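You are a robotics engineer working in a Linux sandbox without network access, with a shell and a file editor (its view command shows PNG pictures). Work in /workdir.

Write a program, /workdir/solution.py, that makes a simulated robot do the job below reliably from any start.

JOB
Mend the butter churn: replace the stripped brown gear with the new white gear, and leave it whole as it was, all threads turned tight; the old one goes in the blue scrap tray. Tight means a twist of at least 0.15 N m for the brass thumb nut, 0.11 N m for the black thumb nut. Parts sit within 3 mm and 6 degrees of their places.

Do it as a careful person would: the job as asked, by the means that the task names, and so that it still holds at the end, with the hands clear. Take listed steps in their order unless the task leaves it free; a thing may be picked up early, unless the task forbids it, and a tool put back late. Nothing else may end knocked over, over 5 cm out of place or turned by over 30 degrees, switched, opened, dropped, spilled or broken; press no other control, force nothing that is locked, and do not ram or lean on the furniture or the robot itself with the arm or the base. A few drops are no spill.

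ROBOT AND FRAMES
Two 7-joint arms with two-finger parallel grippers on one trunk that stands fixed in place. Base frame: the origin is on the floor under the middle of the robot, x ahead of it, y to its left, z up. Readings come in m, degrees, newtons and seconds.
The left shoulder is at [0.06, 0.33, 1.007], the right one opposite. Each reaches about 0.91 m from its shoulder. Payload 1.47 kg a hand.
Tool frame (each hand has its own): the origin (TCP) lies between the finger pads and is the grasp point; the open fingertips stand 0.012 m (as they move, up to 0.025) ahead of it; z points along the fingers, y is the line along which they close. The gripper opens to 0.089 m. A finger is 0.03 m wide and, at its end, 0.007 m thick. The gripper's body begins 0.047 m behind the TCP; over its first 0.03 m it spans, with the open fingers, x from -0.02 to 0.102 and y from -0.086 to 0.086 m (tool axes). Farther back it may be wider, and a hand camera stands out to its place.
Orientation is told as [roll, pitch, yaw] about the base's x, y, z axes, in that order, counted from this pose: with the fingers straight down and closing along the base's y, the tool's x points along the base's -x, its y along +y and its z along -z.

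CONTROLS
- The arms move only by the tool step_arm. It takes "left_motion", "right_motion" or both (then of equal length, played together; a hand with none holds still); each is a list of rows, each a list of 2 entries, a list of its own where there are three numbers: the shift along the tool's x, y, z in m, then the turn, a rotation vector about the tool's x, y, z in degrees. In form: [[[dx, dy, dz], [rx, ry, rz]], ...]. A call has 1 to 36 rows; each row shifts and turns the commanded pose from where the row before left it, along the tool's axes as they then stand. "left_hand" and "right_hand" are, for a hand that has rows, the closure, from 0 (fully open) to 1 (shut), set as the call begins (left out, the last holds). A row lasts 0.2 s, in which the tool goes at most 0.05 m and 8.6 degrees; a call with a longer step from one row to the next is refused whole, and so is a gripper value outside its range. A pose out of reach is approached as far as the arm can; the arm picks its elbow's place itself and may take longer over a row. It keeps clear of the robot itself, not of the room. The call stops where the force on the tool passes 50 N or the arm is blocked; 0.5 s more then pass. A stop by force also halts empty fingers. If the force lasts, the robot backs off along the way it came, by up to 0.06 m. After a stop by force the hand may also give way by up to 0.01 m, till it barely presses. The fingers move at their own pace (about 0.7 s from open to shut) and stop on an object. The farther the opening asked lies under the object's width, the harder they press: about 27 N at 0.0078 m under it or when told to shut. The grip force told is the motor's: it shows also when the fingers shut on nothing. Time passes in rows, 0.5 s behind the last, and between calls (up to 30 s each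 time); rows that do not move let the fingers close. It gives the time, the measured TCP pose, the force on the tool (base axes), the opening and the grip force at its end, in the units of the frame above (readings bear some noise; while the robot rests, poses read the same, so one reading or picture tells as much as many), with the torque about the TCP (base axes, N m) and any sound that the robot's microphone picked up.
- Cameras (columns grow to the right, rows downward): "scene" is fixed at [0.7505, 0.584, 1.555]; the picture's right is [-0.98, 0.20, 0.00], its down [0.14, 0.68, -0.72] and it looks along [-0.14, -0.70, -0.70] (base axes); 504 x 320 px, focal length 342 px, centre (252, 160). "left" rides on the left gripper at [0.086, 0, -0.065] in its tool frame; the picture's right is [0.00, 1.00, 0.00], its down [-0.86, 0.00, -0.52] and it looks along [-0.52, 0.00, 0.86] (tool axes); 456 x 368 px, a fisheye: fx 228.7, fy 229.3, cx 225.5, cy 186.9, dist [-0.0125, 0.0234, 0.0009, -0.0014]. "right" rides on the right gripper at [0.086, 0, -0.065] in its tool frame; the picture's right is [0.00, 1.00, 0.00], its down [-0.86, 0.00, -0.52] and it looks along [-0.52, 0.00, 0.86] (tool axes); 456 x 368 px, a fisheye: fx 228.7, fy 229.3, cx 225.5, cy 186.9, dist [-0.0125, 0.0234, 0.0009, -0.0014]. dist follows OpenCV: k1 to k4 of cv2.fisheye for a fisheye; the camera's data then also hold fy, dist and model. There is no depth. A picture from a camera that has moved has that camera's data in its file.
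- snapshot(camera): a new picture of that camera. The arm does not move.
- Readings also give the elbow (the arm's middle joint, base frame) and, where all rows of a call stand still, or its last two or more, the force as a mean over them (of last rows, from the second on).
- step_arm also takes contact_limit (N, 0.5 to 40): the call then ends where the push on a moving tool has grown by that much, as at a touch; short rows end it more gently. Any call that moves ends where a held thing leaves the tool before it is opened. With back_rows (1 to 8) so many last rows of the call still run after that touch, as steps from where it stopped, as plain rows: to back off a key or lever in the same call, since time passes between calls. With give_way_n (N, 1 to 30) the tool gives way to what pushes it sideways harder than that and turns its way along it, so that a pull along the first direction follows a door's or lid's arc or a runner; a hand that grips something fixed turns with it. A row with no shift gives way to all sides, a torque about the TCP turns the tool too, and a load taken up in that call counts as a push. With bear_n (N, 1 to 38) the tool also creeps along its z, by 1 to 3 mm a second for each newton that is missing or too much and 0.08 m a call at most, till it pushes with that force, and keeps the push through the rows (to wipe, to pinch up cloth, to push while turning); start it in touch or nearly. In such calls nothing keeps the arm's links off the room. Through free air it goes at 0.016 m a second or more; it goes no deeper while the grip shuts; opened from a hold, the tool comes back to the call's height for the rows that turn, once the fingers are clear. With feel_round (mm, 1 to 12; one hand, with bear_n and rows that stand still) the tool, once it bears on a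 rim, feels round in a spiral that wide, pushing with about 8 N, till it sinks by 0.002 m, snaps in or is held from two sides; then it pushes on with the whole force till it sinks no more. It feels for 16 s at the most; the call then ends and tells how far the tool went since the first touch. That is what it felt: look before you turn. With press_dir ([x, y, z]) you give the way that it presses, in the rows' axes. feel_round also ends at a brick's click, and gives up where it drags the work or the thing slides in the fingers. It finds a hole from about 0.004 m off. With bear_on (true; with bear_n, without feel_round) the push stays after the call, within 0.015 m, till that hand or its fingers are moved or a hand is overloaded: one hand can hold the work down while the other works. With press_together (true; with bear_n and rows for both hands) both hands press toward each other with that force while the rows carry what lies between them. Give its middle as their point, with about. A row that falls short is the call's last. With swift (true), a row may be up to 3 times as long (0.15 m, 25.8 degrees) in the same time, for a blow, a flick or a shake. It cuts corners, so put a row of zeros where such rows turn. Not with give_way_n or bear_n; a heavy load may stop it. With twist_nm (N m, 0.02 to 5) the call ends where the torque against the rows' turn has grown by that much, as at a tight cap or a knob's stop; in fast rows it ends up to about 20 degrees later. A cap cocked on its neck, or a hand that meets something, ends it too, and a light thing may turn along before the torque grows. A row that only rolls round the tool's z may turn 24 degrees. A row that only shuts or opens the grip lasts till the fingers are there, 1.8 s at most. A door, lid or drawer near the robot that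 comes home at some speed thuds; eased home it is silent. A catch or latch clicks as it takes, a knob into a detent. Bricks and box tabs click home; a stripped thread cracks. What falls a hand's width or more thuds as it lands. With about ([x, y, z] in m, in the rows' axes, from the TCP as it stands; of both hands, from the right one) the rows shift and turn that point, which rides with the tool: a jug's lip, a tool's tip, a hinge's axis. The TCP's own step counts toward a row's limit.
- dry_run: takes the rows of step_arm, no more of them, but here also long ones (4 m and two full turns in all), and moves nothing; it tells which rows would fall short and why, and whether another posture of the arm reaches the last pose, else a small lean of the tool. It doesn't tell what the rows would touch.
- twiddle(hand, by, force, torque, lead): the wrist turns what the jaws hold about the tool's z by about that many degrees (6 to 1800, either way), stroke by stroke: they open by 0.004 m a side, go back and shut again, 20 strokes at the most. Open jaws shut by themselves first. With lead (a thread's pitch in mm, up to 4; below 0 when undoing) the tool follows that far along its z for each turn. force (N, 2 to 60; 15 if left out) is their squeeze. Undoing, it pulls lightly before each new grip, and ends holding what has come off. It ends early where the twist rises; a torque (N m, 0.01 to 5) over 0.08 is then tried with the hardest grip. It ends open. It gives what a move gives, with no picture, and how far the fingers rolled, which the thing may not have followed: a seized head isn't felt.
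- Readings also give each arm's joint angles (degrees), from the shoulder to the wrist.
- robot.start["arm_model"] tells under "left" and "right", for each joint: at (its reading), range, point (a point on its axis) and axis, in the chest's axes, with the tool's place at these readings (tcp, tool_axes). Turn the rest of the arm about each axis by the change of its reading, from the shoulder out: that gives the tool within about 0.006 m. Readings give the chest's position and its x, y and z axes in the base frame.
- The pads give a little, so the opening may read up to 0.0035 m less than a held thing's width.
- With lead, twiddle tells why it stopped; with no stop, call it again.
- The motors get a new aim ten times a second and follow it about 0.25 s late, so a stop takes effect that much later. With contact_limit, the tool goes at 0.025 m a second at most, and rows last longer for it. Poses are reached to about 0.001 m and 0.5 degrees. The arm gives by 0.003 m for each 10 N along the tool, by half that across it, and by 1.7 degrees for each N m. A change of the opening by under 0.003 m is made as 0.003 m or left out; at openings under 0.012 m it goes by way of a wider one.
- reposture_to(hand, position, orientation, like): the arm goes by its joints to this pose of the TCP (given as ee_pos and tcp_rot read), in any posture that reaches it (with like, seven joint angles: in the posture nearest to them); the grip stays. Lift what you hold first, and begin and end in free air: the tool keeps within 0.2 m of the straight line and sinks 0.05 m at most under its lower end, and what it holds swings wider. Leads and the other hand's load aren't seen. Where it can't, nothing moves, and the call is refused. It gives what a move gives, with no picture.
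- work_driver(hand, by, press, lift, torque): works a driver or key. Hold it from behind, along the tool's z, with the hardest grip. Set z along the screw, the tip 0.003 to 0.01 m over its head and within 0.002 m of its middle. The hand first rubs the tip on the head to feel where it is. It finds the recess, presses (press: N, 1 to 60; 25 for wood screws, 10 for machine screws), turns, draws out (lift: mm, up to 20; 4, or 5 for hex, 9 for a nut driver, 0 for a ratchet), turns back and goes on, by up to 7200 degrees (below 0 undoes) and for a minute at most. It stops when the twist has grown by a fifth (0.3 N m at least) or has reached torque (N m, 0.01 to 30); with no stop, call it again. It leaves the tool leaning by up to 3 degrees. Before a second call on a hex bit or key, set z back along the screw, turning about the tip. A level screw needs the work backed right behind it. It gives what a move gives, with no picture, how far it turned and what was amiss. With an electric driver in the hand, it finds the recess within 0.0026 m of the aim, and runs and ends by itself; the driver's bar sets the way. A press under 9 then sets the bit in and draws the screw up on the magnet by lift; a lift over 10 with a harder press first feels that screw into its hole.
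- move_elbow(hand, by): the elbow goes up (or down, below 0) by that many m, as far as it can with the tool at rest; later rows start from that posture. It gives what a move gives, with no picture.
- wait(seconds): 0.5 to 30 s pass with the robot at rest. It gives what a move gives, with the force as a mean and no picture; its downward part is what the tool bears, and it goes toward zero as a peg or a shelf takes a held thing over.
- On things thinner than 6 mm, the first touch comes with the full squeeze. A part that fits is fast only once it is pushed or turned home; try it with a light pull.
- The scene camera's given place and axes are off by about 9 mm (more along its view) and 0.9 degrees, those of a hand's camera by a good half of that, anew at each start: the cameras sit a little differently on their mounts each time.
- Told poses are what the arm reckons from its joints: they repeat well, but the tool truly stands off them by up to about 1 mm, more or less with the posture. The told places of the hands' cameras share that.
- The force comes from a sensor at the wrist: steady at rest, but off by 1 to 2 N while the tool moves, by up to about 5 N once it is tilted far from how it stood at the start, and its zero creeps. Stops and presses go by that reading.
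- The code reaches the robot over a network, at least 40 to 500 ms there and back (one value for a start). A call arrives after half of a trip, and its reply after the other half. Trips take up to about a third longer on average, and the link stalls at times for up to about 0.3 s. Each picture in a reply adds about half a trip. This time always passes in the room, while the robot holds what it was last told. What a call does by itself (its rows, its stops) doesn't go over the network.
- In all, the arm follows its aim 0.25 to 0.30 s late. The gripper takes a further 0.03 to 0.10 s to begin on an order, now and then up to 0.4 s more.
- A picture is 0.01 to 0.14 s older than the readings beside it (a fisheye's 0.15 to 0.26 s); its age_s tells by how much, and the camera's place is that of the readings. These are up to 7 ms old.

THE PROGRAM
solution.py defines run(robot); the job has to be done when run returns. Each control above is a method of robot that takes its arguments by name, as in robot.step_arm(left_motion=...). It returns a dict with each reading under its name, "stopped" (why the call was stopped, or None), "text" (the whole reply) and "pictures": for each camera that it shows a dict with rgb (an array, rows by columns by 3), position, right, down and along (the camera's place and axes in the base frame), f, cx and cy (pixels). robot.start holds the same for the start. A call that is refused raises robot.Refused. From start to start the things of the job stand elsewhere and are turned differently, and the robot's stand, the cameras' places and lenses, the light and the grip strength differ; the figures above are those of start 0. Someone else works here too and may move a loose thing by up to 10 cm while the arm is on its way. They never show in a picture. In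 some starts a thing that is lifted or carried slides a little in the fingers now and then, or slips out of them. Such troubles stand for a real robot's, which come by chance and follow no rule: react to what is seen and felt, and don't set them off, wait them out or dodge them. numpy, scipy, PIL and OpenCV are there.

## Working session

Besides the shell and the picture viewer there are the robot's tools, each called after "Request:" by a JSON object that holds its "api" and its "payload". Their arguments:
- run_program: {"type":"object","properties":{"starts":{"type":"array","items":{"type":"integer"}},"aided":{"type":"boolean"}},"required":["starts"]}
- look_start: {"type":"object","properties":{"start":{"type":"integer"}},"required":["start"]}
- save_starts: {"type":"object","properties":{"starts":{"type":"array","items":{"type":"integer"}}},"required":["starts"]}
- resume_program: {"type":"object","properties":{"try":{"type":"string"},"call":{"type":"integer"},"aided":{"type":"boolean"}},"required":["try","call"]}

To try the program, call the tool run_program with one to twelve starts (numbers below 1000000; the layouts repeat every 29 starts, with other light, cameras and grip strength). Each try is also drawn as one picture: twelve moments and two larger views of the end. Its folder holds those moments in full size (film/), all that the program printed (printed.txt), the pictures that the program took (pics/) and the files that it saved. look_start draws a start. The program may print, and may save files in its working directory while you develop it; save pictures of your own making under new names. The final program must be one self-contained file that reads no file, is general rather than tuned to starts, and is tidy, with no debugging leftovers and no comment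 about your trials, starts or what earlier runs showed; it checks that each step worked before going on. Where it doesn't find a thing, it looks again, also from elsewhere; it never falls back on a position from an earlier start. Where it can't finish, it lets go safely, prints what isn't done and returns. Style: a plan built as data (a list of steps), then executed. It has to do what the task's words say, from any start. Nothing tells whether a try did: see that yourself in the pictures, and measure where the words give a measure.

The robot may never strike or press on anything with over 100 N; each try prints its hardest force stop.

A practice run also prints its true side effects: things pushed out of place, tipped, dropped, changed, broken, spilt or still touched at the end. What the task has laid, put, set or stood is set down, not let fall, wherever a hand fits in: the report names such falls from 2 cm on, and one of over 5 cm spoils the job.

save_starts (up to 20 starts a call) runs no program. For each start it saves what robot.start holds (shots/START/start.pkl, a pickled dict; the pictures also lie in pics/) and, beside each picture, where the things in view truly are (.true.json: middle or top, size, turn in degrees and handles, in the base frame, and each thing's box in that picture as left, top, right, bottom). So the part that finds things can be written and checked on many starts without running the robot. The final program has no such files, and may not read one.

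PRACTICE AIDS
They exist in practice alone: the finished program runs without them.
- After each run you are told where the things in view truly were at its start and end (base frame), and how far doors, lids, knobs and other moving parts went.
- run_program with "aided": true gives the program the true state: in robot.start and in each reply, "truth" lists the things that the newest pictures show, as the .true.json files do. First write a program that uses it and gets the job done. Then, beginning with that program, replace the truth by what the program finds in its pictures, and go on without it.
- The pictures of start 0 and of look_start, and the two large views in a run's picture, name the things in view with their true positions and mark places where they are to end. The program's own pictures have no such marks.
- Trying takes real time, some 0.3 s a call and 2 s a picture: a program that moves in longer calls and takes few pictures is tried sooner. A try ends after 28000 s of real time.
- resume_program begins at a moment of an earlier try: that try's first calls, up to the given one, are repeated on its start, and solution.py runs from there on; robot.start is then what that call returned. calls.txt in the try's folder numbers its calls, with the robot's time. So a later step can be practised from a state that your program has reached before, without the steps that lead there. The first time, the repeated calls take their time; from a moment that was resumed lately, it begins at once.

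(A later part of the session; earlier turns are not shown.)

```bash
cd /workdir && sed -n 521,1080p solution.py
```

```text
MOUNT_SPREAD = [0.005] * 3 + [0.5] * 3 + [0.3]


def wood_colour(rgb):
    """The colour of the largest warm area of a picture."""
    pixels = cv2.blur(rgb, (5, 5))[::4, ::4].reshape(-1, 3)
    pixels = pixels[(pixels[:, 1] > 50) & (pixels[:, 1] > 0.72 * pixels[:, 0]) & (pixels[:, 2] > 0.6 * pixels[:, 1])]
    hues = pixels[:, ::2] / pixels[:, 1:2]
    warmth = hues[:, 0] - hues[:, 1]
    chosen = warmth > np.quantile(warmth, 0.8)
    for _ in range(4):
        chosen = norm(hues - np.median(hues[chosen], 0)) < 0.06
    hue = np.median(hues[chosen], 0)
    return np.median(pixels[chosen, 1]) * np.array([hue[0], 1.0, hue[1]])


class View:
    """A picture of a hand's camera.

    The mount corrects the camera's told place: a shift, a turn and the pixels by which blur eats into outlines.
    """

    def __init__(self, picture, mount, free=FREE_VIEW):
        self.picture, self.mount, self.free = picture, mount, free
        self.position = np.array(picture["position"])
        self.axes = Rotation.from_matrix(np.array([picture[k] for k in ("right", "down", "along")]).T).as_matrix()
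        rgb = picture["rgb"].astype(np.float32)
        self.tint = (rgb / wood_colour(rgb)).astype(np.float32)
        self.hidden = np.zeros(rgb.shape[:2], np.uint8)

    @property
    def eye(self):
        return self.position + self.axes @ self.mount[:3]

    def rays(self, points):
        return (points - self.eye) @ self.axes @ turned(self.mount[3:6])

    def pixels(self, points):
        rays, lens = self.rays(points), self.picture
        angle = np.arctan2(norm(rays[..., :2]), rays[..., 2])
        radius = angle * np.polyval([*lens["dist"][::-1], 1.0], angle ** 2)
        return unit(rays[..., :2]) * radius[..., None] * [lens["f"], lens["fy"]] + [lens["cx"], lens["cy"]]

    def shows(self, points):
        rays = self.rays(points)
        inside = norm(rays[..., :2]) < 1.6 * rays[..., 2]
        inside &= CAMERA_SLANT + np.degrees(np.arctan2(rays[..., 1], rays[..., 2])) < self.free
        return inside & (read(1.0 - self.hidden, self.pixels(points)) > 0.99)

    def silhouette(self, shells):
        """What these convex bodies cover in the picture."""
        mask = np.zeros_like(self.hidden)
        for shell in shells:
            if np.all(self.rays(shell)[:, 2] > 0):
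                cv2.fillConvexPoly(mask, cv2.convexHull((8 * self.pixels(shell)).astype(np.int32)), 1, shift=3)
        return mask

    def hide(self, things):
        """Marks what these things cover, so that it isn't taken for something else."""
        shells = [placed(solid.shell(0.005), thing.place) for thing in things for solid in thing.solids]
        self.hidden = cv2.dilate(self.silhouette(shells), np.ones((5, 5), np.uint8))

    def contrast(self, colour):
        return self.tint @ np.array(COLOURS[colour][0], np.float32)

    def share(self, colour):
        return COLOURS[colour][1](*cv2.split(cv2.GaussianBlur(self.tint, (0, 0), 0.8) + 0.03))

    def plan(self, colour, cells):
        """The share of a colour at each of these points, and 0 where they can't be seen."""
        return read(self.share(colour), self.pixels(cells)) * self.shows(cells)


def read(image, pixels):
    """The image's values between its pixels, and 0 outside it."""
    return ndimage.map_coordinates(image, [pixels[..., 1], pixels[..., 0]], order=1, output=np.float32)


def search(views, marks, cells, yaws, allowed=True):
    """The score and the place, among level cells and yaws, at which the marks stand out best."""
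    marks = [mark for mark in marks if mark.weight]
    cell = cells[1, 0, 0] - cells[0, 0, 0]
    half = np.ceil((max(abs(mark.solid.x) + mark.solid.length / 2 for mark in marks) + 0.015) / cell) * cell
    window = grid([-half] * 2, [half + cell / 2] * 2, cell)
    plans = [[view.plan(mark.colour, cells + mark.solid.top * UP) for mark in marks] for view in views]
    best = (-np.inf, None)
    for yaw in yaws:
        scores = np.zeros((len(views),) + cells.shape[:2])
        for k, mark in enumerate(marks):
            distance = mark.solid.distance(window @ yawed(yaw) + mark.solid.top * UP)
            inside, ring = distance <= 1e-9, (distance > 0.003) & (distance < 0.014)
            kernel = mark.weight * (inside / inside.sum() - (mark.weight > 0) * ring / ring.sum())
            scores += [cv2.filter2D(plan[k], -1, kernel, borderType=cv2.BORDER_CONSTANT) for plan in plans]
        score = (0.7 * scores.max(0) + 0.3 * scores.mean(0)) * allowed
        at = np.unravel_index(np.argmax(score), score.shape)
        best = max(best, (score[at], np.r_[cells[at], yaw]), key=lambda pair: pair[0])
    return best


def edges(view, marks, place, span):
    """Rows of: outline point in the thing's frame, the edge found near it, the edge's normal and its weight."""
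    turn, found = yawed(place[3]), []
    steps = np.arange(-span - 1.0, span + 1.01, 0.25)
    for mark in (mark for mark in marks if mark.edge):
        points, normals = mark.solid.outline(min(0.002, mark.solid.length / 8))
        facing = np.sum(normals * ((view.eye - place[:3]) @ turn - points), 1) > 0
        points[:, 2] = np.where(facing & (mark.edge == "solid"), mark.solid.bottom, mark.solid.top)
        world = placed(points, place)
        pixels = view.pixels(world)
        along = unit(view.pixels(world + 1e-4 * np.cross(UP, normals) @ turn.T) - pixels)
        across = np.stack([-along[:, 1], along[:, 0]], 1)
        profile = read(view.contrast(mark.colour), pixels[:, None] + steps[:, None] * across[:, None])
        fall = ndimage.gaussian_filter1d(profile, 3.0, axis=1, order=1, mode="nearest") * (4 if mark.weight < 0 else -4)
        peak = 1 + np.argmax(fall[:, 1:-1] * (1 - 0.4 * (steps[1:-1] / steps[-1]) ** 2), 1)
        before, top, after = (fall[np.arange(len(peak)), peak + k] for k in (-1, 0, 1))
        bend = np.minimum(before + after - 2 * top, -1e-9)
        offset = steps[peak] + 0.25 * np.clip((before - after) / (2 * bend), -1, 1)
        weight = ramp(top, 0.01, 0.05) * (np.abs(offset) <= span)
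        seen = view.shows(world) & ~(facing & (mark.edge == "far"))
        found.append(np.c_[points, pixels + offset[:, None] * across, across, weight][seen])
    return np.vstack(found)


def fit(views, marks, place, free=(0, 1, 3), spans=(5, 3, 1.5), seen=()):
    """Moves a place till the marks' outlines lie on edges; gives it, and the share of the outlines that does so.

    Given the places at which the views have each seen the thing, it begins there and corrects their mount too.
    """
    free, start, place, mount = list(free), place, place.copy(), views[0].mount
    scale = np.r_[np.array([0.01, 0.01, 0.01, 10.0])[free], MOUNT_SPREAD if seen else []]

    def misses(x):
        place[free] = start[free] + (x * scale)[:len(free)]
        if seen:
            mount[:] = (x * scale)[len(free):]
        return np.concatenate([np.sum((view.pixels(placed(e[:, :3], place)) - e[:, 3:5]) * e[:, 5:7], 1)
                               for view, e in zip(views, found)]) - mount[6]

    x = np.r_[np.zeros(len(free)), mount if seen else []] / scale
    for span, places in zip(spans, [seen] + [()] * len(spans)):
        found = [edges(view, marks, at, span) for view, at in zip(views, places or [place] * len(views))]
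        weights = np.concatenate([e[:, 7] for e in found])
        if weights.sum() < 6:
            return start, 0.0
        x = least_squares(lambda x: np.r_[misses(x) * weights, 0.5 * x], x, loss="soft_l1", f_scale=0.15 * span).x
        off = misses(x)
    return place, float(np.mean((np.abs(off) < 1.2) * weights))


def best_lie(view, thing, ground):
    """The lie, and the place under its grip, at which a thing's silhouette best covers its colours on some ground."""
    def centre(mask):
        moments = cv2.moments(mask)
        return np.array([moments["m10"], moments["m01"]]) / max(moments["m00"], 1.0)

    patch = np.max([view.share(mark.colour) for mark in thing.marks if mark.weight > 0], 0)
    patch *= view.silhouette([ground]) * (1 - view.hidden)
    slope = np.diff(view.pixels(thing.place[:3] + 0.001 * np.tri(3, k=-1)), axis=0)
    best = (-1.0, None, None)
    for lie, yaw in product(thing.lies, np.arange(0.0, 360.0, 6.0)):
        turn = turned([0.0, lie.tip, 0.0]) @ yawed(lie.spin)
        shells = [(solid.shell(0.004) - lie.grip) @ turn.T for solid in thing.solids]
        place, lowest = np.r_[thing.place[:3], yaw], np.vstack(shells)[:, 2].min()
        for _ in range(3):
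            mask = view.silhouette([placed(shell - lowest * UP, place) for shell in shells])
            place[:2] += 0.001 * (centre(patch) - centre(mask)) @ np.linalg.inv(slope)
        overlap = np.minimum(mask, patch).sum() / max(np.maximum(mask, patch).sum(), 1.0)
        best = max(best, (overlap, lie, place), key=lambda entry: entry[0])
    return best[1:]


def shows_hole(view, nut):
    """Whether the middle of a nut's upper face is dark, as it is when the nut lies upside down."""
    def brightness(diameter):
        ring = placed(cylinder(diameter, nut.height, nut.height).shell(0.001), nut.place)
        return np.median(read(view.tint[..., 1], view.pixels(ring)))

    return brightness(0.002) < 0.6 * brightness(0.013)


# ---------------------------------------------------------------- room to move

CELL = 0.005
MAP_LOW, MAP_HIGH = np.array([0.25, -1.0]), np.array([1.3, 1.0])
MARGIN = 0.015          # wanted between the arm and everything else
ROOMY = 0.012           # needed where the place can be chosen
LEAST_GAP = 0.003
ALL_ROUND = np.arange(0.0, 360.0, 10.0)


@dataclass(frozen=True)
class Grip:
    """A way to hold a thing: with the fingers tilted, and drawn back so that only their tips take it."""
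    hand: Hand
    tilt: float = 0.0
    back: float = 0.0

    @property
    def reach(self):
        """About how far from the shoulder it has a thing on the table."""
        return self.hand.upper + self.hand.fore + self.hand.offset - 0.012 + 0.22 * np.sin(np.radians(self.tilt))


class Room:
    """The table top and what stands on and round it; finds poses and paths that keep clear."""

    def __init__(self, things):
        self.things = things
        self.table_z = self.inland = self.open = self.wall = None
        self.reserved = []      # spots that had better stay free

    def cells(self):
        return grid(MAP_LOW, MAP_HIGH, CELL, self.table_z)

    def map_table(self, views):
        """Takes the wood that the views show for the table top.  Behind and beside it things may stand."""
        cells = self.cells()
        wood = np.max([view.plan("wood", cells) for view in views], 0) > 0.5
        labels, _ = ndimage.label(ndimage.binary_opening(wood, iterations=4))
        table = (labels == 1 + np.argmax(np.bincount(labels.ravel())[1:])).astype(np.uint8)
        hull = cv2.fillConvexPoly(np.zeros_like(table), cv2.convexHull(cv2.findNonZero(table)), 1)
        for thing in self.standing():
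            table[norm(cells[..., :2] - thing.place[:2]) < thing.radius + 0.025] = 1
        table = ndimage.binary_fill_holes(table & hull)
        beside = ~table.any(0) & table.any(1)[:, None]
        blocked = ~table & (np.maximum.accumulate(table, 0) | beside)
        self.inland = CELL * ndimage.distance_transform_edt(table)
        self.open = CELL * (ndimage.distance_transform_edt(~blocked) - ndimage.distance_transform_edt(blocked))
        self.wall = cells[0, table.sum(0) > 20, 1].min()

    @staticmethod
    def read(field, points):
        index = (points[..., :2] - MAP_LOW) / CELL
        return ndimage.map_coordinates(field, [index[..., 0], index[..., 1]], order=1, mode="nearest")

    def standing(self, ignore=()):
        return [thing for thing in self.things.values()
                if thing.place is not None and thing.where not in ("hand", "lost") and thing not in ignore]

    def gaps(self, hand, poses, opening, load, ignore=()):
        """For many poses: how far arm, hand and load stay from everything, and from the end of the reach."""
        spare, centres, radii = hand.spheres(poses, opening, load)
        height, fine = centres[..., 2] - self.table_z, radii < 0.01       # fingertips and load may touch the table
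        board = 0.94 * self.read(self.open, centres - 0.35 * height[..., None] * [1.0, 0.0, 0.0])
        gap = np.min([np.maximum(board, height - 0.3), centres[..., 1] - self.wall, height + 0.05 * fine], 0)
        for thing in self.standing(ignore):
            near = norm(centres - thing.place[:3] - thing.height / 2 * UP) < thing.radius + thing.height / 2 + 0.1
            gap[near] = np.minimum(gap[near], thing.distance(centres[near]))
        return np.minimum(np.minimum((gap - radii).min(1), 3 * spare), 0.05)

    def access(self, hand, poses, thing, load=NO_LOAD):
        """The gaps of open fingers that come down on a thing, or leave it, at these poses."""
        opening, tray = wide_for(thing), self.things["tray"]
        ignore = [thing, tray] if norm(poses[0, :2] - tray.place[:2]) < 0.02 else [thing]
        ways = np.vstack([poses, backed(poses, 0.03), backed(poses, 0.06), shifted(poses, dz=0.03)])
        return (self.gaps(hand, ways, opening, load, ignore) - hand.shuns(ways)).reshape(4, -1).min(0)

    def route(self, hand, goal, opening, ignore=(), rolling=False):
        """Poses that lead the hand to the goal by a short and clear way, or None.

        Where it can't leave or arrive at its own yaw, it does so rolling from or to the middle of the wrist's range.
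        """
        def gaps(poses):
            return self.gaps(hand, poses, opening, hand.load, ignore)

        def vias(pose):
            inward = unit(((hand.chest if rolling else hand.shoulder) - pose[:3]) * [1, 1, 0])
            heights = {max(pose[2], z) for z in (pose[2] + 0.02, *(self.table_z + np.arange(0.12, 0.45, 0.06)))}
            yaws = [pose[3], hand.outward(pose)] if rolling else [pose[3]]
            poses = np.array([np.r_[(pose[:3] + pull * inward)[:2], z, yaw, pose[4:]]
                              for yaw, z, pull in product(yaws, sorted({pose[2], *heights}), (0.0, 0.04, 0.09, 0.16))])
            return [0] + [k for k in np.flatnonzero(gaps(poses) > LEAST_GAP) if k], poses

        def length(a, b):
            return max(norm(b[:3] - a[:3]), 0.002 * norm(b[3:] - a[3:])) + 0.3 * norm(b[:3] - a[:3])

        def penalty(a, b):
            key = (a.tobytes(), b.tobytes())
            if key not in known:
                poses = sampled([a, b], 0.01, 6.0)
                gap = gaps(poses)
                away = np.stack([norm(poses[:, :3] - end[:3]) for end in (start, goal)], 1)
                need = np.minimum(MARGIN, np.min(ends - 0.001 + 0.2 * away, 1))
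                risky = np.any(gap < np.minimum(need, LEAST_GAP))
                by_edge = ramp(self.read(self.inland, poses), 0.12, 0.0).mean() * length(a, b) * bool(hand.held)
                known[key] = np.inf if risky else 40 * np.max(need - gap, initial=0) + 3 * by_edge
            return known[key]
< truncated lines 288-296 >
...[1:]), key=lambda pair: pair[0])
        return best[1] if best[1] or rolling else self.route(hand, goal, opening, ignore, rolling=True)

    def viewpoint(self, hand, thing, points, yaw, height):
        """A pose, near a yaw, from which the hand's camera sees these points of a thing from about overhead."""
        target = (points.min(0) + points.max(0)) / 2
        radial = unit((target - hand.shoulder) * [1, 1, 0])
        turns = (*np.arange(-90, 91, 22.5), -135, 135, 180)
        turn, lean, aside, back, extra = np.array(list(product(
            turns, (0, 12, 24, 36), (0.02, 0.05, 0.09), (0, 0.04, 0.09, 0.15), (0, 0.04)))).T
        poses = np.c_[np.zeros((len(turn), 3)), hand.wrist_yaw(target, yaw + turn), lean[:, None] * radial[:2]]
        offset = -aside[:, None] * heading(poses[:, 3]) - back[:, None] * radial
        eyes = target + offset + (height + extra)[:, None] * UP
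        poses[:, :3] = eyes - axes_of(poses) @ CAMERA_AT
        rays = np.einsum("nki,nij->nkj", points - eyes[:, None], axes_of(poses))
        angles = np.degrees(np.arctan2(-rays[..., 0], rays[..., 2]))
        cut = np.mean((angles < -11) | (angles > free_view(hand) - 2) | (np.abs(rays[..., 1]) > rays[..., 2]), 1)
        sight = points[None, ::4, None] + np.linspace(0, 1, 12)[:, None] * (eyes[:, None] - points[::4])[:, :, None]
        others = [t for t in self.standing([thing]) if thing.where != "churn" and t.name == "churn"]
        hidden = sum(np.any(t.distance(sight) < 0.012, 2).mean(1) for t in others)
        cost = 8 * (cut + hidden + (np.abs(turn) > 90)) + 10 * norm(offset) + lean / 40 + np.abs(turn) / 60 + 5 * extra
        cost[(self.gaps(hand, poses, hand.opening, hand.load) < MARGIN) | hand.shuns(poses)] = np.inf
        if not np.isfinite(cost.min()):
            raise Trouble(f"the {hand.side} hand can't get a view of the {thing.name}")
        return poses[np.argmin(cost)]

    def grasp(self, grip, thing, place, need=ROOMY, yaws=ALL_ROUND):
        """The best pose with which a grip takes or leaves a thing at a place, and the room there; else None."""
        hand, yaws = grip.hand, grip.hand.wrist_yaw(place, np.asarray(yaws, float))
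        poses = tool_pose(np.tile(point_of(place, z=thing.grip_z), (len(yaws), 1)), yaws, np.full(len(yaws), grip.tilt))
        poses = backed(poses, grip.back)
        tips = tips_ahead(thing.width) * np.cos(np.radians(grip.tilt)) + 0.015 * abs(np.sin(np.radians(grip.tilt)))
        poses[:, 2] = np.maximum(poses[:, 2], place[2] + tips + 0.002)
        gaps = self.access(hand, poses, thing, hand.load if hand.held is thing else NO_LOAD)
        best = np.argmax(np.minimum(gaps, 0.03) - np.abs(yaws - hand.outward(place)) / 18000 - (gaps < need))
        return (poses[best], min(gaps[best], 0.03)) if gaps[best] >= need else (None, 0.0)

    def spots(self, thing, near, grips):
        """Free places on the table that these grips may reach, the best first."""
        spots = self.cells()[::3, ::3].reshape(-1, 3)
        inland = self.read(self.inland, spots) - 0.6 * thing.radius
        spare = np.min([grip.reach - norm(spots[:, :2] - grip.hand.shoulder[:2]) for grip in grips], 0)
        cost = 0.5 * norm(spots[:, :2] - near[:2]) + 12 * np.maximum(0.12 - inland, 0) ** 2
        cost += np.where((inland < 0.02) | (spare < 0), np.inf, 2 * np.maximum(0.035 - spare, 0))
        for spot in self.reserved:
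            cost += 4 * np.maximum(0.1 + 0.6 * thing.radius - norm(spots - spot[:3]), 0)
        for other in self.standing([thing]):
            distance = np.min([other.distance(spots + z * UP) for z in (0.0, 0.16)], 0) - 0.6 * thing.radius
            wanted = 0.1 if other.height > 0.05 else 0.05
            cost += np.where(distance > 0.025, 2 * np.maximum(wanted - distance, 0), np.inf)
        best = np.argsort(cost)[:np.isfinite(cost).sum()]
        return np.c_[spots, np.zeros(len(spots))][np.r_[best[:80], best[80::3]]]


def wide_for(thing):
    return min(thing.width + 0.026, 0.086)


def free_view(hand):
    """The angle from the fingers' direction up to which neither they nor their load hide the view."""
    rays = hand.load[:, :3] - CAMERA_AT
    return float(np.min(np.degrees(np.arctan2(-rays[:, 0], rays[:, 2])) - 2, initial=FREE_VIEW))


# ---------------------------------------------------------------- finding the things

SURVEY = [(0.57, -0.33, 30.0), (0.57, -0.11, 30.0), (0.57, 0.11, 30.0),     # x, y and tilt of the right hand
          (0.68, 0.02, 40.0), (0.70, -0.18, 40.0), (0.70, -0.34, 40.0), (0.48, -0.2, 30.0)]
SEEN = 0.42             # the least score of a thing that is there
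STANDING = 0.87         # and of one that stands on its foot, seen from close by


class Scout:
    """Moves the hands through free air and keeps the things' places up to date."""

    def __init__(self, robot):
        self.robot, self.things = robot, make_things()
        self.churn, self.tray = self.things["churn"], self.things["tray"]
        self.cover, self.crank = self.things["cover"], self.things["crank"]
        self.left, self.right = Hand(robot, "left"), Hand(robot, "right")
        self.room, self.upright = Room(self.things), Grip(self.right)
        self.crank_turn, self.overviews = 0.0, []

    def check(self, hand, stopped=None):
        """Makes sure that a move went through and that the hand still has its load."""
        thing = hand.held
        if thing and abs(hand.opening - thing.width) > 0.005:
            hand.give_up("lost")
            hand.grip(wide_for(thing))
            hand.feel(0.03, 5, step=0.005)
            raise Trouble(f"the {thing.name} has slipped out of the {hand.side} hand")
        if stopped:
            raise Trouble(f"the {hand.side} hand was stopped: {stopped}")

    def go(self, hand, goal, opening=None, ignore=(), settle=0):
        if not hand.held and hand.reading("grip_force") > 5:
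            hand.grip(hand.opening + 0.02)
        other = self.left if hand is self.right else self.right
        if goal is not hand.rest and norm(other.aim[:3] - other.rest[:3]) > 0.01:
            self.go(other, other.rest)
        path = self.room.route(hand, goal, max(hand.opening, opening or 0.0), ignore)
        if path is None or not self.travel(hand, path, opening=opening, settle=settle):
            hand.dead_ends = np.vstack([hand.dead_ends, goal])
            hand.feel(0.015, 5, step=0.005)     # so that the next attempt begins higher up
            raise Trouble(f"the {hand.side} hand has no clear way")

    def travel(self, hand, path, **options):
        """Follows a path, in halves where the elbow has to be set anew on the way; tells whether it had room."""
        if hand.set_elbow(path, self.room.wall) > -0.005:
            self.check(hand, hand.move(*path, **options))
            return True
        poses = sampled([hand.aim, *path], 0.035, 8.0)
        return len(poses) > 4 and all(self.travel(hand, half, **options) for half in np.array_split(poses, 2))

    def snap(self, hand):
        return View(self.robot.snapshot(camera=hand.side)["pictures"][hand.side], hand.mount, free_view(hand))

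    def marks(self, thing):
        if thing is not self.churn or self.cover.where != "churn":
            return thing.marks
        marks = [Mark(COVERED, "red", 0.9, "far")]
        for nut in (nut for nut in self.things.values() if nut.pitch and nut.where == "churn"):
            x, z = nut.seat
            marks.append(Mark(cylinder(nut.width, z, z + nut.height, x), nut.marks[0].colour, 0.2, ""))
        return marks

    def seat_of(self, thing):
        turn = self.crank_turn if thing is self.crank else 0.0
        return np.r_[point_of(self.churn.place, *thing.seat), self.churn.place[3] + turn]

    def note(self, thing, place):
        """Notes a thing's place, and that of what it carries."""
        for other in self.things.values():
            if thing is self.tray and other.where == "tray":
                other.place[:2] += place[:2] - thing.place[:2]
        thing.place = place
        for other in self.things.values():
            if thing is self.churn and other.where == "churn":
                other.place = self.seat_of(other)

    def spot(self, thing, views, cells, least=SEEN):
        """Looks for a thing on the table in these views; gives its place, or None."""
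        beneath = (self.cover, self.tray) if thing.where == "lost" else (self.cover,)      # it may lie on these
        bare = [t for t in self.things.values() if t.where == thing.name or t in beneath and t.where == "table"]
        for view in views:
            view.hide([] if thing is self.churn else self.room.standing([thing, *bare]))
        allowed = np.min([norm(cells - hand.shoulder) for hand in (self.left, self.right)], 0) < 1.1
        if self.room.inland is not None:
            allowed &= self.room.read(self.room.inland, cells) > 0.01
        yaws = [0.0] if thing.round else np.arange(0.0, 180.0 if thing is self.tray else 360.0, 7.5)
        if thing is self.churn and thing.place is not None:
            yaws = thing.place[3] + np.arange(-60.0, 61.0, 7.5)
        score, place = search(views, self.marks(thing), cells, yaws, allowed)
        return place if score > least else None

    def overview(self, index):
        x, y, tilt = SURVEY[index]
        pose = tool_pose(np.array([x, y, self.right.shoulder[2] + 0.14]), 180.0, tilt)
        if self.room.inland is None:
            self.check(self.right, self.right.move(pose, settle=1))
        else:
            if index == 0:      # each round of the table winds the arm up a little
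                self.go(self.right, self.right.rest)
                self.right.straighten()
            self.go(self.right, pose, settle=1)
        return self.snap(self.right)

    def survey(self):
        """Looks over the table for its height and extent, the churn, the tray and the new gear."""
        views = self.overviews = [self.overview(index) for index in range(3)]

        def agreement(z):
            blue = np.sort([view.plan("blue", grid(MAP_LOW, MAP_HIGH, 0.01, z)) for view in views], 0)
            return blue[-2].sum() / (blue[-1].sum() + 10)

        self.room.table_z = max(np.arange(0.5, 0.95, 0.01), key=agreement) - TRAY.top / 2
        self.find(self.churn, views)
        place, _ = fit(views, self.marks(self.churn), self.churn.place, free=(0, 1, 2, 3), spans=(8, 5, 3, 2))
        self.room.table_z = place[2]
        self.note(self.churn, place)
        self.read_table()

    def read_table(self):
        self.find(self.tray, self.overviews)
        self.room.map_table(self.overviews)
        self.find(self.things["white gear"], self.overviews)

    def find(self, thing, views=()):
        """Searches the whole table, in the given views and then from more and more viewpoints."""
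        views = list(views)
        for index in range(len(views), len(SURVEY) + 1):
            place = self.spot(thing, views, self.room.cells()) if len(views) > 1 else None
            if place is not None:
                return self.note(thing, place)
            views += [self.overview(index)] if index < len(SURVEY) else []
        raise Trouble(f"the {thing.name} is nowhere to be seen")

    def locate(self, hand, thing, yaw=None, height=0.19):
        """Takes a close look at a thing, till it is seen where it was last noted; gives that view."""
        marks = self.marks(thing)
        for _ in range(4):
            points = placed(np.vstack([mark.solid.shell(0.012) for mark in marks if mark.edge]), thing.place)
            wanted = hand.outward(thing.place) if yaw is None else yaw
            self.go(hand, self.room.viewpoint(hand, thing, points, wanted, height), settle=1)
            view = self.snap(hand)
            place = self.spot(thing, [view], self.round_about(thing, 0.19))
            if place is None:
                self.find(thing)
                continue
            starts = [place, thing.place] if thing is self.churn else [place]     # the cover may merge with its red
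            fits = [fit([view], marks, start, free=(0, 1) if thing.round else (0, 1, 3)) for start in starts]
            place, share = max(fits, key=lambda pair: pair[1])
            moved = norm(place[:2] - thing.place[:2])
            self.note(thing, place)
            if moved < 0.02 and (share > 0.3 or not hand.calibrated or thing.where == "lost"):
                return view
        raise Trouble(f"the {thing.name} can't be made out")

    def round_about(self, thing, distance):
        return grid(thing.place - distance, thing.place + distance, 0.002, self.room.table_z)

    def hand_near(self, thing):
        return self.left if thing.place[1] > 0.2 else self.right

    def lie_of(self, thing):
        """Finds a part that has fallen; tells how it lies and where to take it, unless it stands on its foot."""
        try:
            view = self.locate(self.hand_near(thing), thing, height=0.16)
        except Trouble:
            self.find(thing)
            raise
        if thing.lies and self.spot(thing, [view], self.round_about(thing, 0.12), STANDING) is None:
            ground = self.round_about(thing, max(thing.radius, thing.height) + 0.012)
            return best_lie(view, thing, ground[self.room.read(self.room.inland, ground) > 0.005])
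        if thing.pitch and shows_hole(view, thing):
            return Lie(180.0), thing.place
        return None, thing.place

    def in_place(self, hand, thing):
        """Whether the hand's camera, from where it is, sees a thing's outline where it was noted."""
        place, share = fit([self.snap(hand)], thing.marks, thing.place, spans=(12, 6, 3))
        return share > 0.3 and norm(place[:2] - thing.place[:2]) < 0.012

    def calibrate(self, hand, thing, free=(0, 1, 3)):
        """Finds how the hand's camera sits on its mount, from several views of one thing."""
        views, places = [], []
        for turn, height in ((0, 0.3), (-80, 0.19), (0, 0.17), (80, 0.19)):
            views.append(self.locate(hand, thing, hand.outward(thing.place) + turn, height))
            places.append(thing.place)
        place, share = fit(views, self.marks(thing), thing.place, free, (5, 3, 1.5, 1.5), places)
        if share < 0.7 or np.abs(hand.mount[:3]).max() > 0.025 or np.ptp(places, axis=0)[:2].max() > 0.03:
            hand.mount[:] = 0
            raise Trouble(f"the views of the {thing.name} don't agree")
        self.note(thing, place)
        hand.calibrated = True
        return views


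# ---------------------------------------------------------------- handling things on the table

TILTS = (0.0, 8.0, 16.0, 24.0, 31.0, 38.0, 45.0)
RIGHTING = (-15.0, 60.0)        # the tilts at which a fallen part is picked up and set down
CLEAR = 0.016           # between a carried part and what it passes over
ASTRIDE = 0.012         # an opening for touching, which has room for the post
NEEDS = (ROOMY + 0.008, ROOMY, 2 * LEAST_GAP)       # room round a free spot, from the wished to the least
```

```bash
cd /workdir && sed -n 1081,1440p solution.py
```

```text
CHURN_MOVES = sorted(product((0.0, -0.04, 0.04), np.arange(-0.15, 0.16, 0.05), (0.0,), (0.0, -30.0, 30.0, -55.0, 55.0)),
                     key=lambda move: norm(move[:2]) + abs(move[3]) / 800)
CHURN_GRIP_X = -0.008   # where the gripper's body clears the black nut


class Handler(Scout):
    """Picks things up and sets them down."""

    def __init__(self, robot):
        super().__init__(robot)
        self.churn_home = None      # where the churn belongs, while it is moved aside

    def seize(self, hand, thing):
        if "churn" in (thing.name, thing.where):
            hand.comply(6, opening=0.0)
        else:
            hand.grip(0.0)
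        if abs(hand.opening - thing.width) > 0.003:
            self.release(hand, thing)
            raise Trouble(f"the {hand.side} hand has missed the {thing.name}")

    def release(self, hand, thing, back=0.03):
        hand.grip(wide_for(thing))
        self.check(hand, hand.move(backed(hand.aim, back)))

    def come_down(self, hand, thing, pose, distance):
        """Brings the open fingers round a thing."""
        self.go(hand, backed(pose, distance), opening=wide_for(thing), settle=1)
        if hand.move(pose, step=0.005, contact_limit=5, settle=1):
            hand.move(backed(hand.aim, distance))
            raise Trouble(f"something is in the way of the fingers at the {thing.name}")

    def grasp(self, way, thing, need=LEAST_GAP):
        """The pose with which a thing on the table is taken, and the room there."""
        turns = ALL_ROUND if thing.round else self.turns_for(thing) if way == self.upright else np.array([0.0, 180.0])
        return self.room.grasp(way, thing, thing.place, need, turns + (0.0 if thing.round else thing.place[3]))

    def turns_for(self, thing):
        """The hand's yaws against a thing's own with which the wrist can have it on the churn."""
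        seat = self.seat_of(thing)
        return np.array([turn for turn in (0.0, 180.0)
                         if abs(wrap(seat[3] + turn - self.right.outward(seat))) <= WRIST_RANGE + 8])

    def pick(self, way, thing):
        hand = way.hand
        if not hand.calibrated:
            self.calibrate(hand, self.tray)
        pose, _ = self.grasp(way, thing)
        self.locate(hand, thing, None if pose is None else pose[3], 0.16)
        pose, _ = self.grasp(way, thing)
        if pose is None:
            raise Trouble(f"the {hand.side} hand can't get at the {thing.name}")
        self.come_down(hand, thing, pose, min(thing.height, 0.04) + 0.015)
        self.seize(hand, thing)
        if thing.pitch and not way.tilt:
            self.centre(hand, thing)
        hand.take(thing, way)
        hand.hold[1] = 0.0
        self.check(hand, hand.move(shifted(hand.aim, dz=0.025), step=0.0125))

    def centre(self, hand, nut):
        """Centres a nut between the fingers by a second grip across the first, where there is room to turn."""
        for turn in (90, -90, 60, -60):
            poses = sampled([hand.aim, shifted(hand.aim, yaw=turn)], 1.0, 5.0)
            at_elbow = hand.elbow_room(hand.reading("joint angles"), poses, self.room.wall)
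            if min(self.room.access(hand, poses, nut).min(), at_elbow) > 2 * LEAST_GAP:
                hand.grip(nut.width + 0.012)
                hand.roll(poses[-1, 3])
                self.seize(hand, nut)
                nut.place[:2] = hand.pose[:2]
                return

    def hover_over(self, hand, place, need=LEAST_GAP):
        """The pose that has the held thing a little over a place, if there is room and a way there."""
        pose, _ = self.room.grasp(hand.way, hand.held, place, need)
        if pose is None:
            return None
        pose = shifted(hand.pose_for(place, pose[3]), dz=hand.held.slack + CLEAR)
        return pose if self.room.route(hand, pose, hand.opening) else None

    def put(self, hand, place, where="table"):
        """Sets the held thing down by touch."""
        thing, pose = hand.held, self.hover_over(hand, place)
        if pose is None:
            raise Trouble(f"the {hand.side} hand can't get to the {where}")
        self.go(hand, pose)
        touched = hand.feel(-thing.slack - CLEAR - 0.018, 3, step=0.004)
        self.check(hand)
        rests = touched and hand.held_place[2] < place[2] + thing.slack + 0.002
        if not rests or (where == "tray" and not self.in_place(hand, self.tray)):
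            hand.move(shifted(pose, dz=0.01))
            raise Trouble(f"the {thing.name} doesn't come to rest where it should")
        hand.give_up(where)
        thing.place[2] = place[2]
        self.release(hand, thing, min(thing.height, 0.04) + 0.015)

    def free_spots(self, thing, near, *ways):
        """Spots where all these grips have room for a thing, and that room; roomy ones first."""
        for need, spot in product(NEEDS, self.room.spots(thing, near, ways)):
            if all(self.room.grasp(way, thing, spot, need)[1] for way in ways):
                yield spot, need

    def lay_aside(self, hand, near, *ways):
        """Sets what the hand holds on a free spot, from where its own grip and these others can take it again."""
        thing = hand.held
        for spot, need in self.free_spots(thing, near, hand.way, *ways):
            if self.leaves_room(thing, spot) and self.hover_over(hand, spot, need) is not None:
                return self.put(hand, spot)
        raise Trouble(f"there is no room for the {thing.name}")

    def leaves_room(self, thing, spot):
        """Whether the cover, if it has yet to come off, will find a spot with a thing at this one."""
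        if self.cover.where != "churn" or self.things["brown gear"].where != "churn":
            return True
        spots = self.room.spots(self.cover, self.churn.place, [self.upright])
        return any(self.room.grasp(self.upright, self.cover, other, 2 * LEAST_GAP)[1]
                   for other in spots[norm(spots - spot) > 0.06 + thing.radius])

    def ways(self, thing, place=None, need=LEAST_GAP):
        """The grips that can take a thing where it is, or else have it at a place, each with its merit."""
        merits, backs = {}, (0.0, 0.012) if thing.tall else (0.0,)
        for hand, tilt, back in product((self.right, self.left), TILTS, backs):
            way = Grip(hand, tilt, back)
            _, room = self.grasp(way, thing, need) if place is None else self.room.grasp(way, thing, place, need)
            if room:
                merits[way] = 1000 * room - 0.3 * tilt - 600 * back - 4 * (not hand.calibrated)
        return merits

    def relay(self, thing, firsts, lasts):
        """The best short chain of grips from the first ones to the last, each sharing a spot with the next."""
        def meet(a, b):
            if (a, b) not in known:
                known[a, b] = any(self.free_spots(thing, thing.place, a, b))
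            return known[a, b]

        known, bridges = {}, [[]] + [[Grip(self.right, tilt)] for tilt in TILTS[3::2]]
        ends = sorted(product(firsts, lasts), key=lambda ends: -firsts[ends[0]] - lasts[ends[1]])
        chains = [[a] for a, b in ends if a == b] + [[a, *bridge, b] for bridge in bridges for a, b in ends[:6]]
        for chain in chains:
            if all(map(meet, chain, chain[1:])):
                return chain
        raise Trouble(f"the {thing.name} can't be brought where it has to go")

    def hand_on(self, thing, chain, near):
        """Passes a thing along a chain of grips, by way of the table, till it stands ready for the last one."""
        for way, following in zip(chain, chain[1:]):
            if thing.where != "hand":
                self.pick(way, thing)
            self.lay_aside(way.hand, near, following)

    def at_hand(self, thing):
        return self.grasp(self.upright, thing, 2 * LEAST_GAP)[1] > 0

    def free_up(self, thing):
        """Sees to it that some grip has room to take a thing from the table."""
        if self.at_hand(thing) or self.ways(thing, need=ROOMY if thing.tall else LEAST_GAP):
            return
        dragged = not thing.tall and self.drag(thing)
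        if not dragged and not self.make_way(thing, lambda: self.ways(thing, need=ROOMY)):
            self.clear_round(thing)

    def clear_round(self, thing):
        """Lays the parts that hem a thing in farther off."""
        reserved, self.room.reserved = self.room.reserved, [thing.place]
        for other in self.room.standing([thing]):
            if other.seat and other.where == "table" and thing.distance(other.place[:3]) < 0.05 and self.at_hand(other):
                self.pick(self.upright, other)
                self.lay_aside(self.right, other.place)
        self.room.reserved = reserved

    def bring_near(self, thing):
        """Brings a part to where the upright right hand can take it."""
        self.free_up(thing)
        if not self.at_hand(thing):
            self.hand_on(thing, self.relay(thing, self.ways(thing), {self.upright: 0}), thing.place)

    def drag(self, thing):
        """Slides a flat thing as little as will let a grip take it; tells whether that could be done."""
        start, top = thing.place, point_of(thing.place, z=thing.face[1])
        for length, way in product((0.035, 0.06, 0.09, 0.13), heading(ALL_ROUND[::2])[:, :2]):
            thing.place = start + [*length * way, 0.0, 0.0]
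            helps = self.room.read(self.room.inland, thing.place[None])[0] > 0.04 and self.ways(thing, need=ROOMY)
            thing.place = start
            for tilt, hand, turn in product(TILTS, (self.right, self.left), (0.0, 90.0, -90.0)) if helps else ():
                pose = tool_pose(top + 0.03 * UP, hand.outward(top) + turn, tilt)
                track = sampled([pose, shifted(pose, *length * way)], 0.008, 5.0)
                clear = self.room.gaps(hand, track, ASTRIDE, load_of(thing, start, pose), [thing]).min() > 0
                if clear and self.room.route(hand, shifted(pose, dz=0.015), ASTRIDE):
                    self.press_and_slide(hand, thing, pose, length * way)
                    return True
        return False

    def press_and_slide(self, hand, thing, pose, shift):
        hand.grip(ASTRIDE)
        self.go(hand, shifted(pose, dz=0.015), settle=1)
        if not hand.feel(-0.03, 3):
            raise Trouble(f"the {thing.name} isn't felt")
        start = shifted(hand.aim, dz=-0.002)
        self.check(hand, hand.move(start, shifted(start, *shift), shifted(start, *shift, dz=0.02), step=0.006))
        thing.place[:2] += shift
        self.locate(hand, thing, height=0.16)

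    def tip_back(self, thing, place):
        """Takes a part that lies with its top toward the place's yaw, and sets it down tipped back by the wrist.

        A part that the hands can't take that way round is only brought nearer.  Tells where it is then.
        """
        def choice(need=LEAST_GAP):
            for way, turns, fallen.width, last_tilt in plans:
                pose, _ = self.room.grasp(way, fallen, place, need, place[3] + turns)
                if pose is not None:
                    return way.hand, pose, last_tilt
            return None

        size = min(max(thing.radius, 0.7 * thing.height), 0.035)
        fallen = Thing(thing.name, (cylinder(2 * size, 0.0, 0.03),), (), True, grip_z=0.028, slack=0.03, place=place)
        hands = (self.right, self.left)
        plans = [(Grip(hand, tilt), np.array([180.0, 168.0, 192.0]), 0.035, RIGHTING[1])
                 for tilt in (RIGHTING[0], 0.0) for hand in hands]
        plans += [(Grip(hand, tilt), 180.0 + np.linspace(-spread, spread, 13), min(2 * size, 0.06), tilt)
                  for spread, tilt, hand in product((45.0, 120.0), (*TILTS, RIGHTING[1] - 5), hands)]
        if not (choice() or self.make_way(fallen, lambda: choice(ROOMY))):
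            raise Trouble(f"the {thing.name} lies out of reach")
        hand, pose, last_tilt = choice()
        self.come_down(hand, fallen, pose, 0.05)
        if hand.grip(0.0) < 0.008:
            raise Trouble(f"the {hand.side} hand has missed the {thing.name}")
        fallen.width = hand.opening
        hand.take(fallen, Grip(hand, last_tilt))
        self.check(hand, hand.move(shifted(hand.aim, dz=0.04), step=0.0125))
        self.lay_aside(hand, place, *([self.upright] if hand is self.right else []))
        return fallen.place

    # ------------------------------------------------------------ moving the churn

    def make_way(self, thing, reached):
        """Moves the churn as little as will do, if it is what keeps the hands from a thing; tells whether it was."""
        churn, start = self.churn, self.churn.place
        others = [thing, *(other for other in self.room.standing([churn]) if other.where != "churn")]
        for place in start + CHURN_MOVES[1:]:
            if self.churn_fits(place) and self.churn_passes(place, others):
                self.note(churn, place)
                helps = reached()
                self.note(churn, start)
                if helps:
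                    self.churn_home = start if self.churn_home is None else self.churn_home
                    self.shift_churn(place)
                    return True
        return False

    def churn_grip(self, place):
        """The pose that holds the churn by its housing, with the camera over the handle."""
        return tool_pose(point_of(place, CHURN_GRIP_X, self.churn.grip_z), self.right.wrist_yaw(place, place[3]))

    def churn_fits(self, place):
        """Whether the churn would stand on the table at a place, where the right hand can hold it and work on it."""
        above = [tool_pose(point_of(place, solid.x, solid.top + 0.05), 180.0) for solid in (STUD, POST)]
        poses = np.array([self.churn_grip(place), *above])
        return (self.room.read(self.room.inland, placed(self.churn.shell(0.01), place)).min() > 0.01
                and self.room.gaps(self.right, poses, FULL_OPENING, NO_LOAD, self.things.values()).min() > 0)

    def churn_passes(self, place, others):
        """Whether the churn keeps clear of other things on its way to a place, or draws away from them."""
        track = np.array([placed(self.churn.shell(0.01), at) for at in np.linspace(self.churn.place, place, 7)])
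        gaps = [other.distance(track).min(1) for other in others]
        return all(gap.min() >= min(gap[0] - 0.001, MARGIN) for gap in gaps)

    def shift_churn(self, place):
        """Lifts the churn just clear of the table, and stands it at a place close by."""
        hand, churn = self.right, self.churn
        self.locate(hand, churn, churn.place[3])
        self.come_down(hand, churn, self.churn_grip(churn.place), 0.06)
        self.seize(hand, churn)
        hand.take(churn, self.upright)
        end = hand.pose_for(place, place[3] - hand.hold[3])
        path = shifted(hand.aim, dz=0.009), shifted(end, dz=0.009), shifted(end, dz=-0.002)
        stopped = hand.move(*path, step=0.003, turn=3.0)
        hand.give_up("table")
        self.note(churn, np.r_[churn.place[:2], place[2], churn.place[3]])
        self.release(hand, churn, 0.06)
        self.check(hand, stopped)
        self.locate(hand, churn, place[3])
        if norm(churn.place[:2] - place[:2]) > 0.01 or abs(churn.place[3] - place[3]) > 6:
            raise Trouble("the churn hasn't come along")

    def restore_churn(self):
        """Brings the churn back to where it belongs, unless a part that has yet to go on lies in the way."""
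        loose = [thing for thing in self.things.values() if thing.seat and thing.where == "table"]
        if self.churn_home is not None and self.churn_passes(self.churn_home, loose):
            self.shift_churn(self.churn_home)
            self.churn_home = None


# ---------------------------------------------------------------- the job

THREAD_TURNS = 6.0      # from a nut's first catch to its seat
BESIDE_CHURN = np.array([0.0, -0.17, 0.0, 0.0])     # about where its parts are laid
STROKE_RATE = 9.5       # degrees a row; slow enough for the hand to give way, so that the churn stands still


class Job(Handler):
    """The steps of the repair.  Each can be begun again after trouble, from the state that the things are in."""

    def __init__(self, robot):
        super().__init__(robot)
        self.crank_home = 0.0

    def get_ready(self):
        for hand in (self.left, self.right):
            hand.straighten()

    def take_measure(self):
        """Calibrates the right camera on the churn, and feels the churn's height."""
        views = self.calibrate(self.right, self.churn, free=(0, 1, 2, 3))
        place = self.churn.place + [0, 0, self.feel_top(self.things["black nut"], 0.03), 0]
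        self.room.table_z = place[2]
        self.note(self.churn, fit(views, self.marks(self.churn), place, seen=[self.churn.place] * len(views))[0])
        self.read_table()
        self.read_crank()
        self.crank_home = self.crank_turn

    def feel_top(self, thing, doubt=0.012):
        """Touches a part on the churn with the fingertips, astride its post; tells how far it is above its seat."""
        hand = self.right
        top = point_of(self.seat_of(thing), *thing.face) + tips_ahead(ASTRIDE) * UP
        pose = tool_pose(top + doubt * UP, hand.wrist_yaw(top, hand.aim[3]))
        self.go(hand, pose, ignore=[thing], settle=1)
        touched = hand.grip(ASTRIDE) < ASTRIDE + 0.004 and hand.feel(-2 * doubt, 2.5, step=0.0015)
        above = hand.pose[2] - top[2]
        hand.move(pose)
        if not touched:
            raise Trouble(f"the {thing.name} isn't felt")
        return above

    def read_crank(self):
        """Notes which way the crank points on the churn, from a view in which it lies across."""
        middle = self.right.outward(self.churn.place)
        view = self.locate(self.right, self.churn, middle + wrap(self.crank.place[3] + 90 - middle, 180.0))
        seat, marks = self.seat_of(self.crank), self.crank.marks
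        cells = grid(seat - 0.1, seat + 0.1, 0.002, seat[2])
        _, place = search([view], marks, cells, np.arange(0.0, 360.0, 5.0), norm(cells - seat[:3]) < 0.002)
        place, _ = fit([view], marks, np.r_[seat[:3], place[3]], free=(3,))
        self.crank_turn = wrap(place[3] - self.churn.place[3])
        self.note(self.churn, self.churn.place)

    def seat_pose(self, thing, yaw, above=0.0):
        position = point_of(self.seat_of(thing), z=thing.grip_z + above)
        return tool_pose(position, self.right.wrist_yaw(position, yaw))

    # ------------------------------------------------------------ taking apart

    def reserve_spot(self):
        """Keeps the safest spot on the table free for the cover, of which the fingers get the least hold."""
        spots = self.free_spots(self.cover, self.churn.place + BESIDE_CHURN, self.upright)
        self.room.reserved = [spot for spot, _ in islice(spots, 1)]

    def remove(self, name):
        thing = self.things[name]
        if thing is self.cover:
            self.room.reserved = []
```

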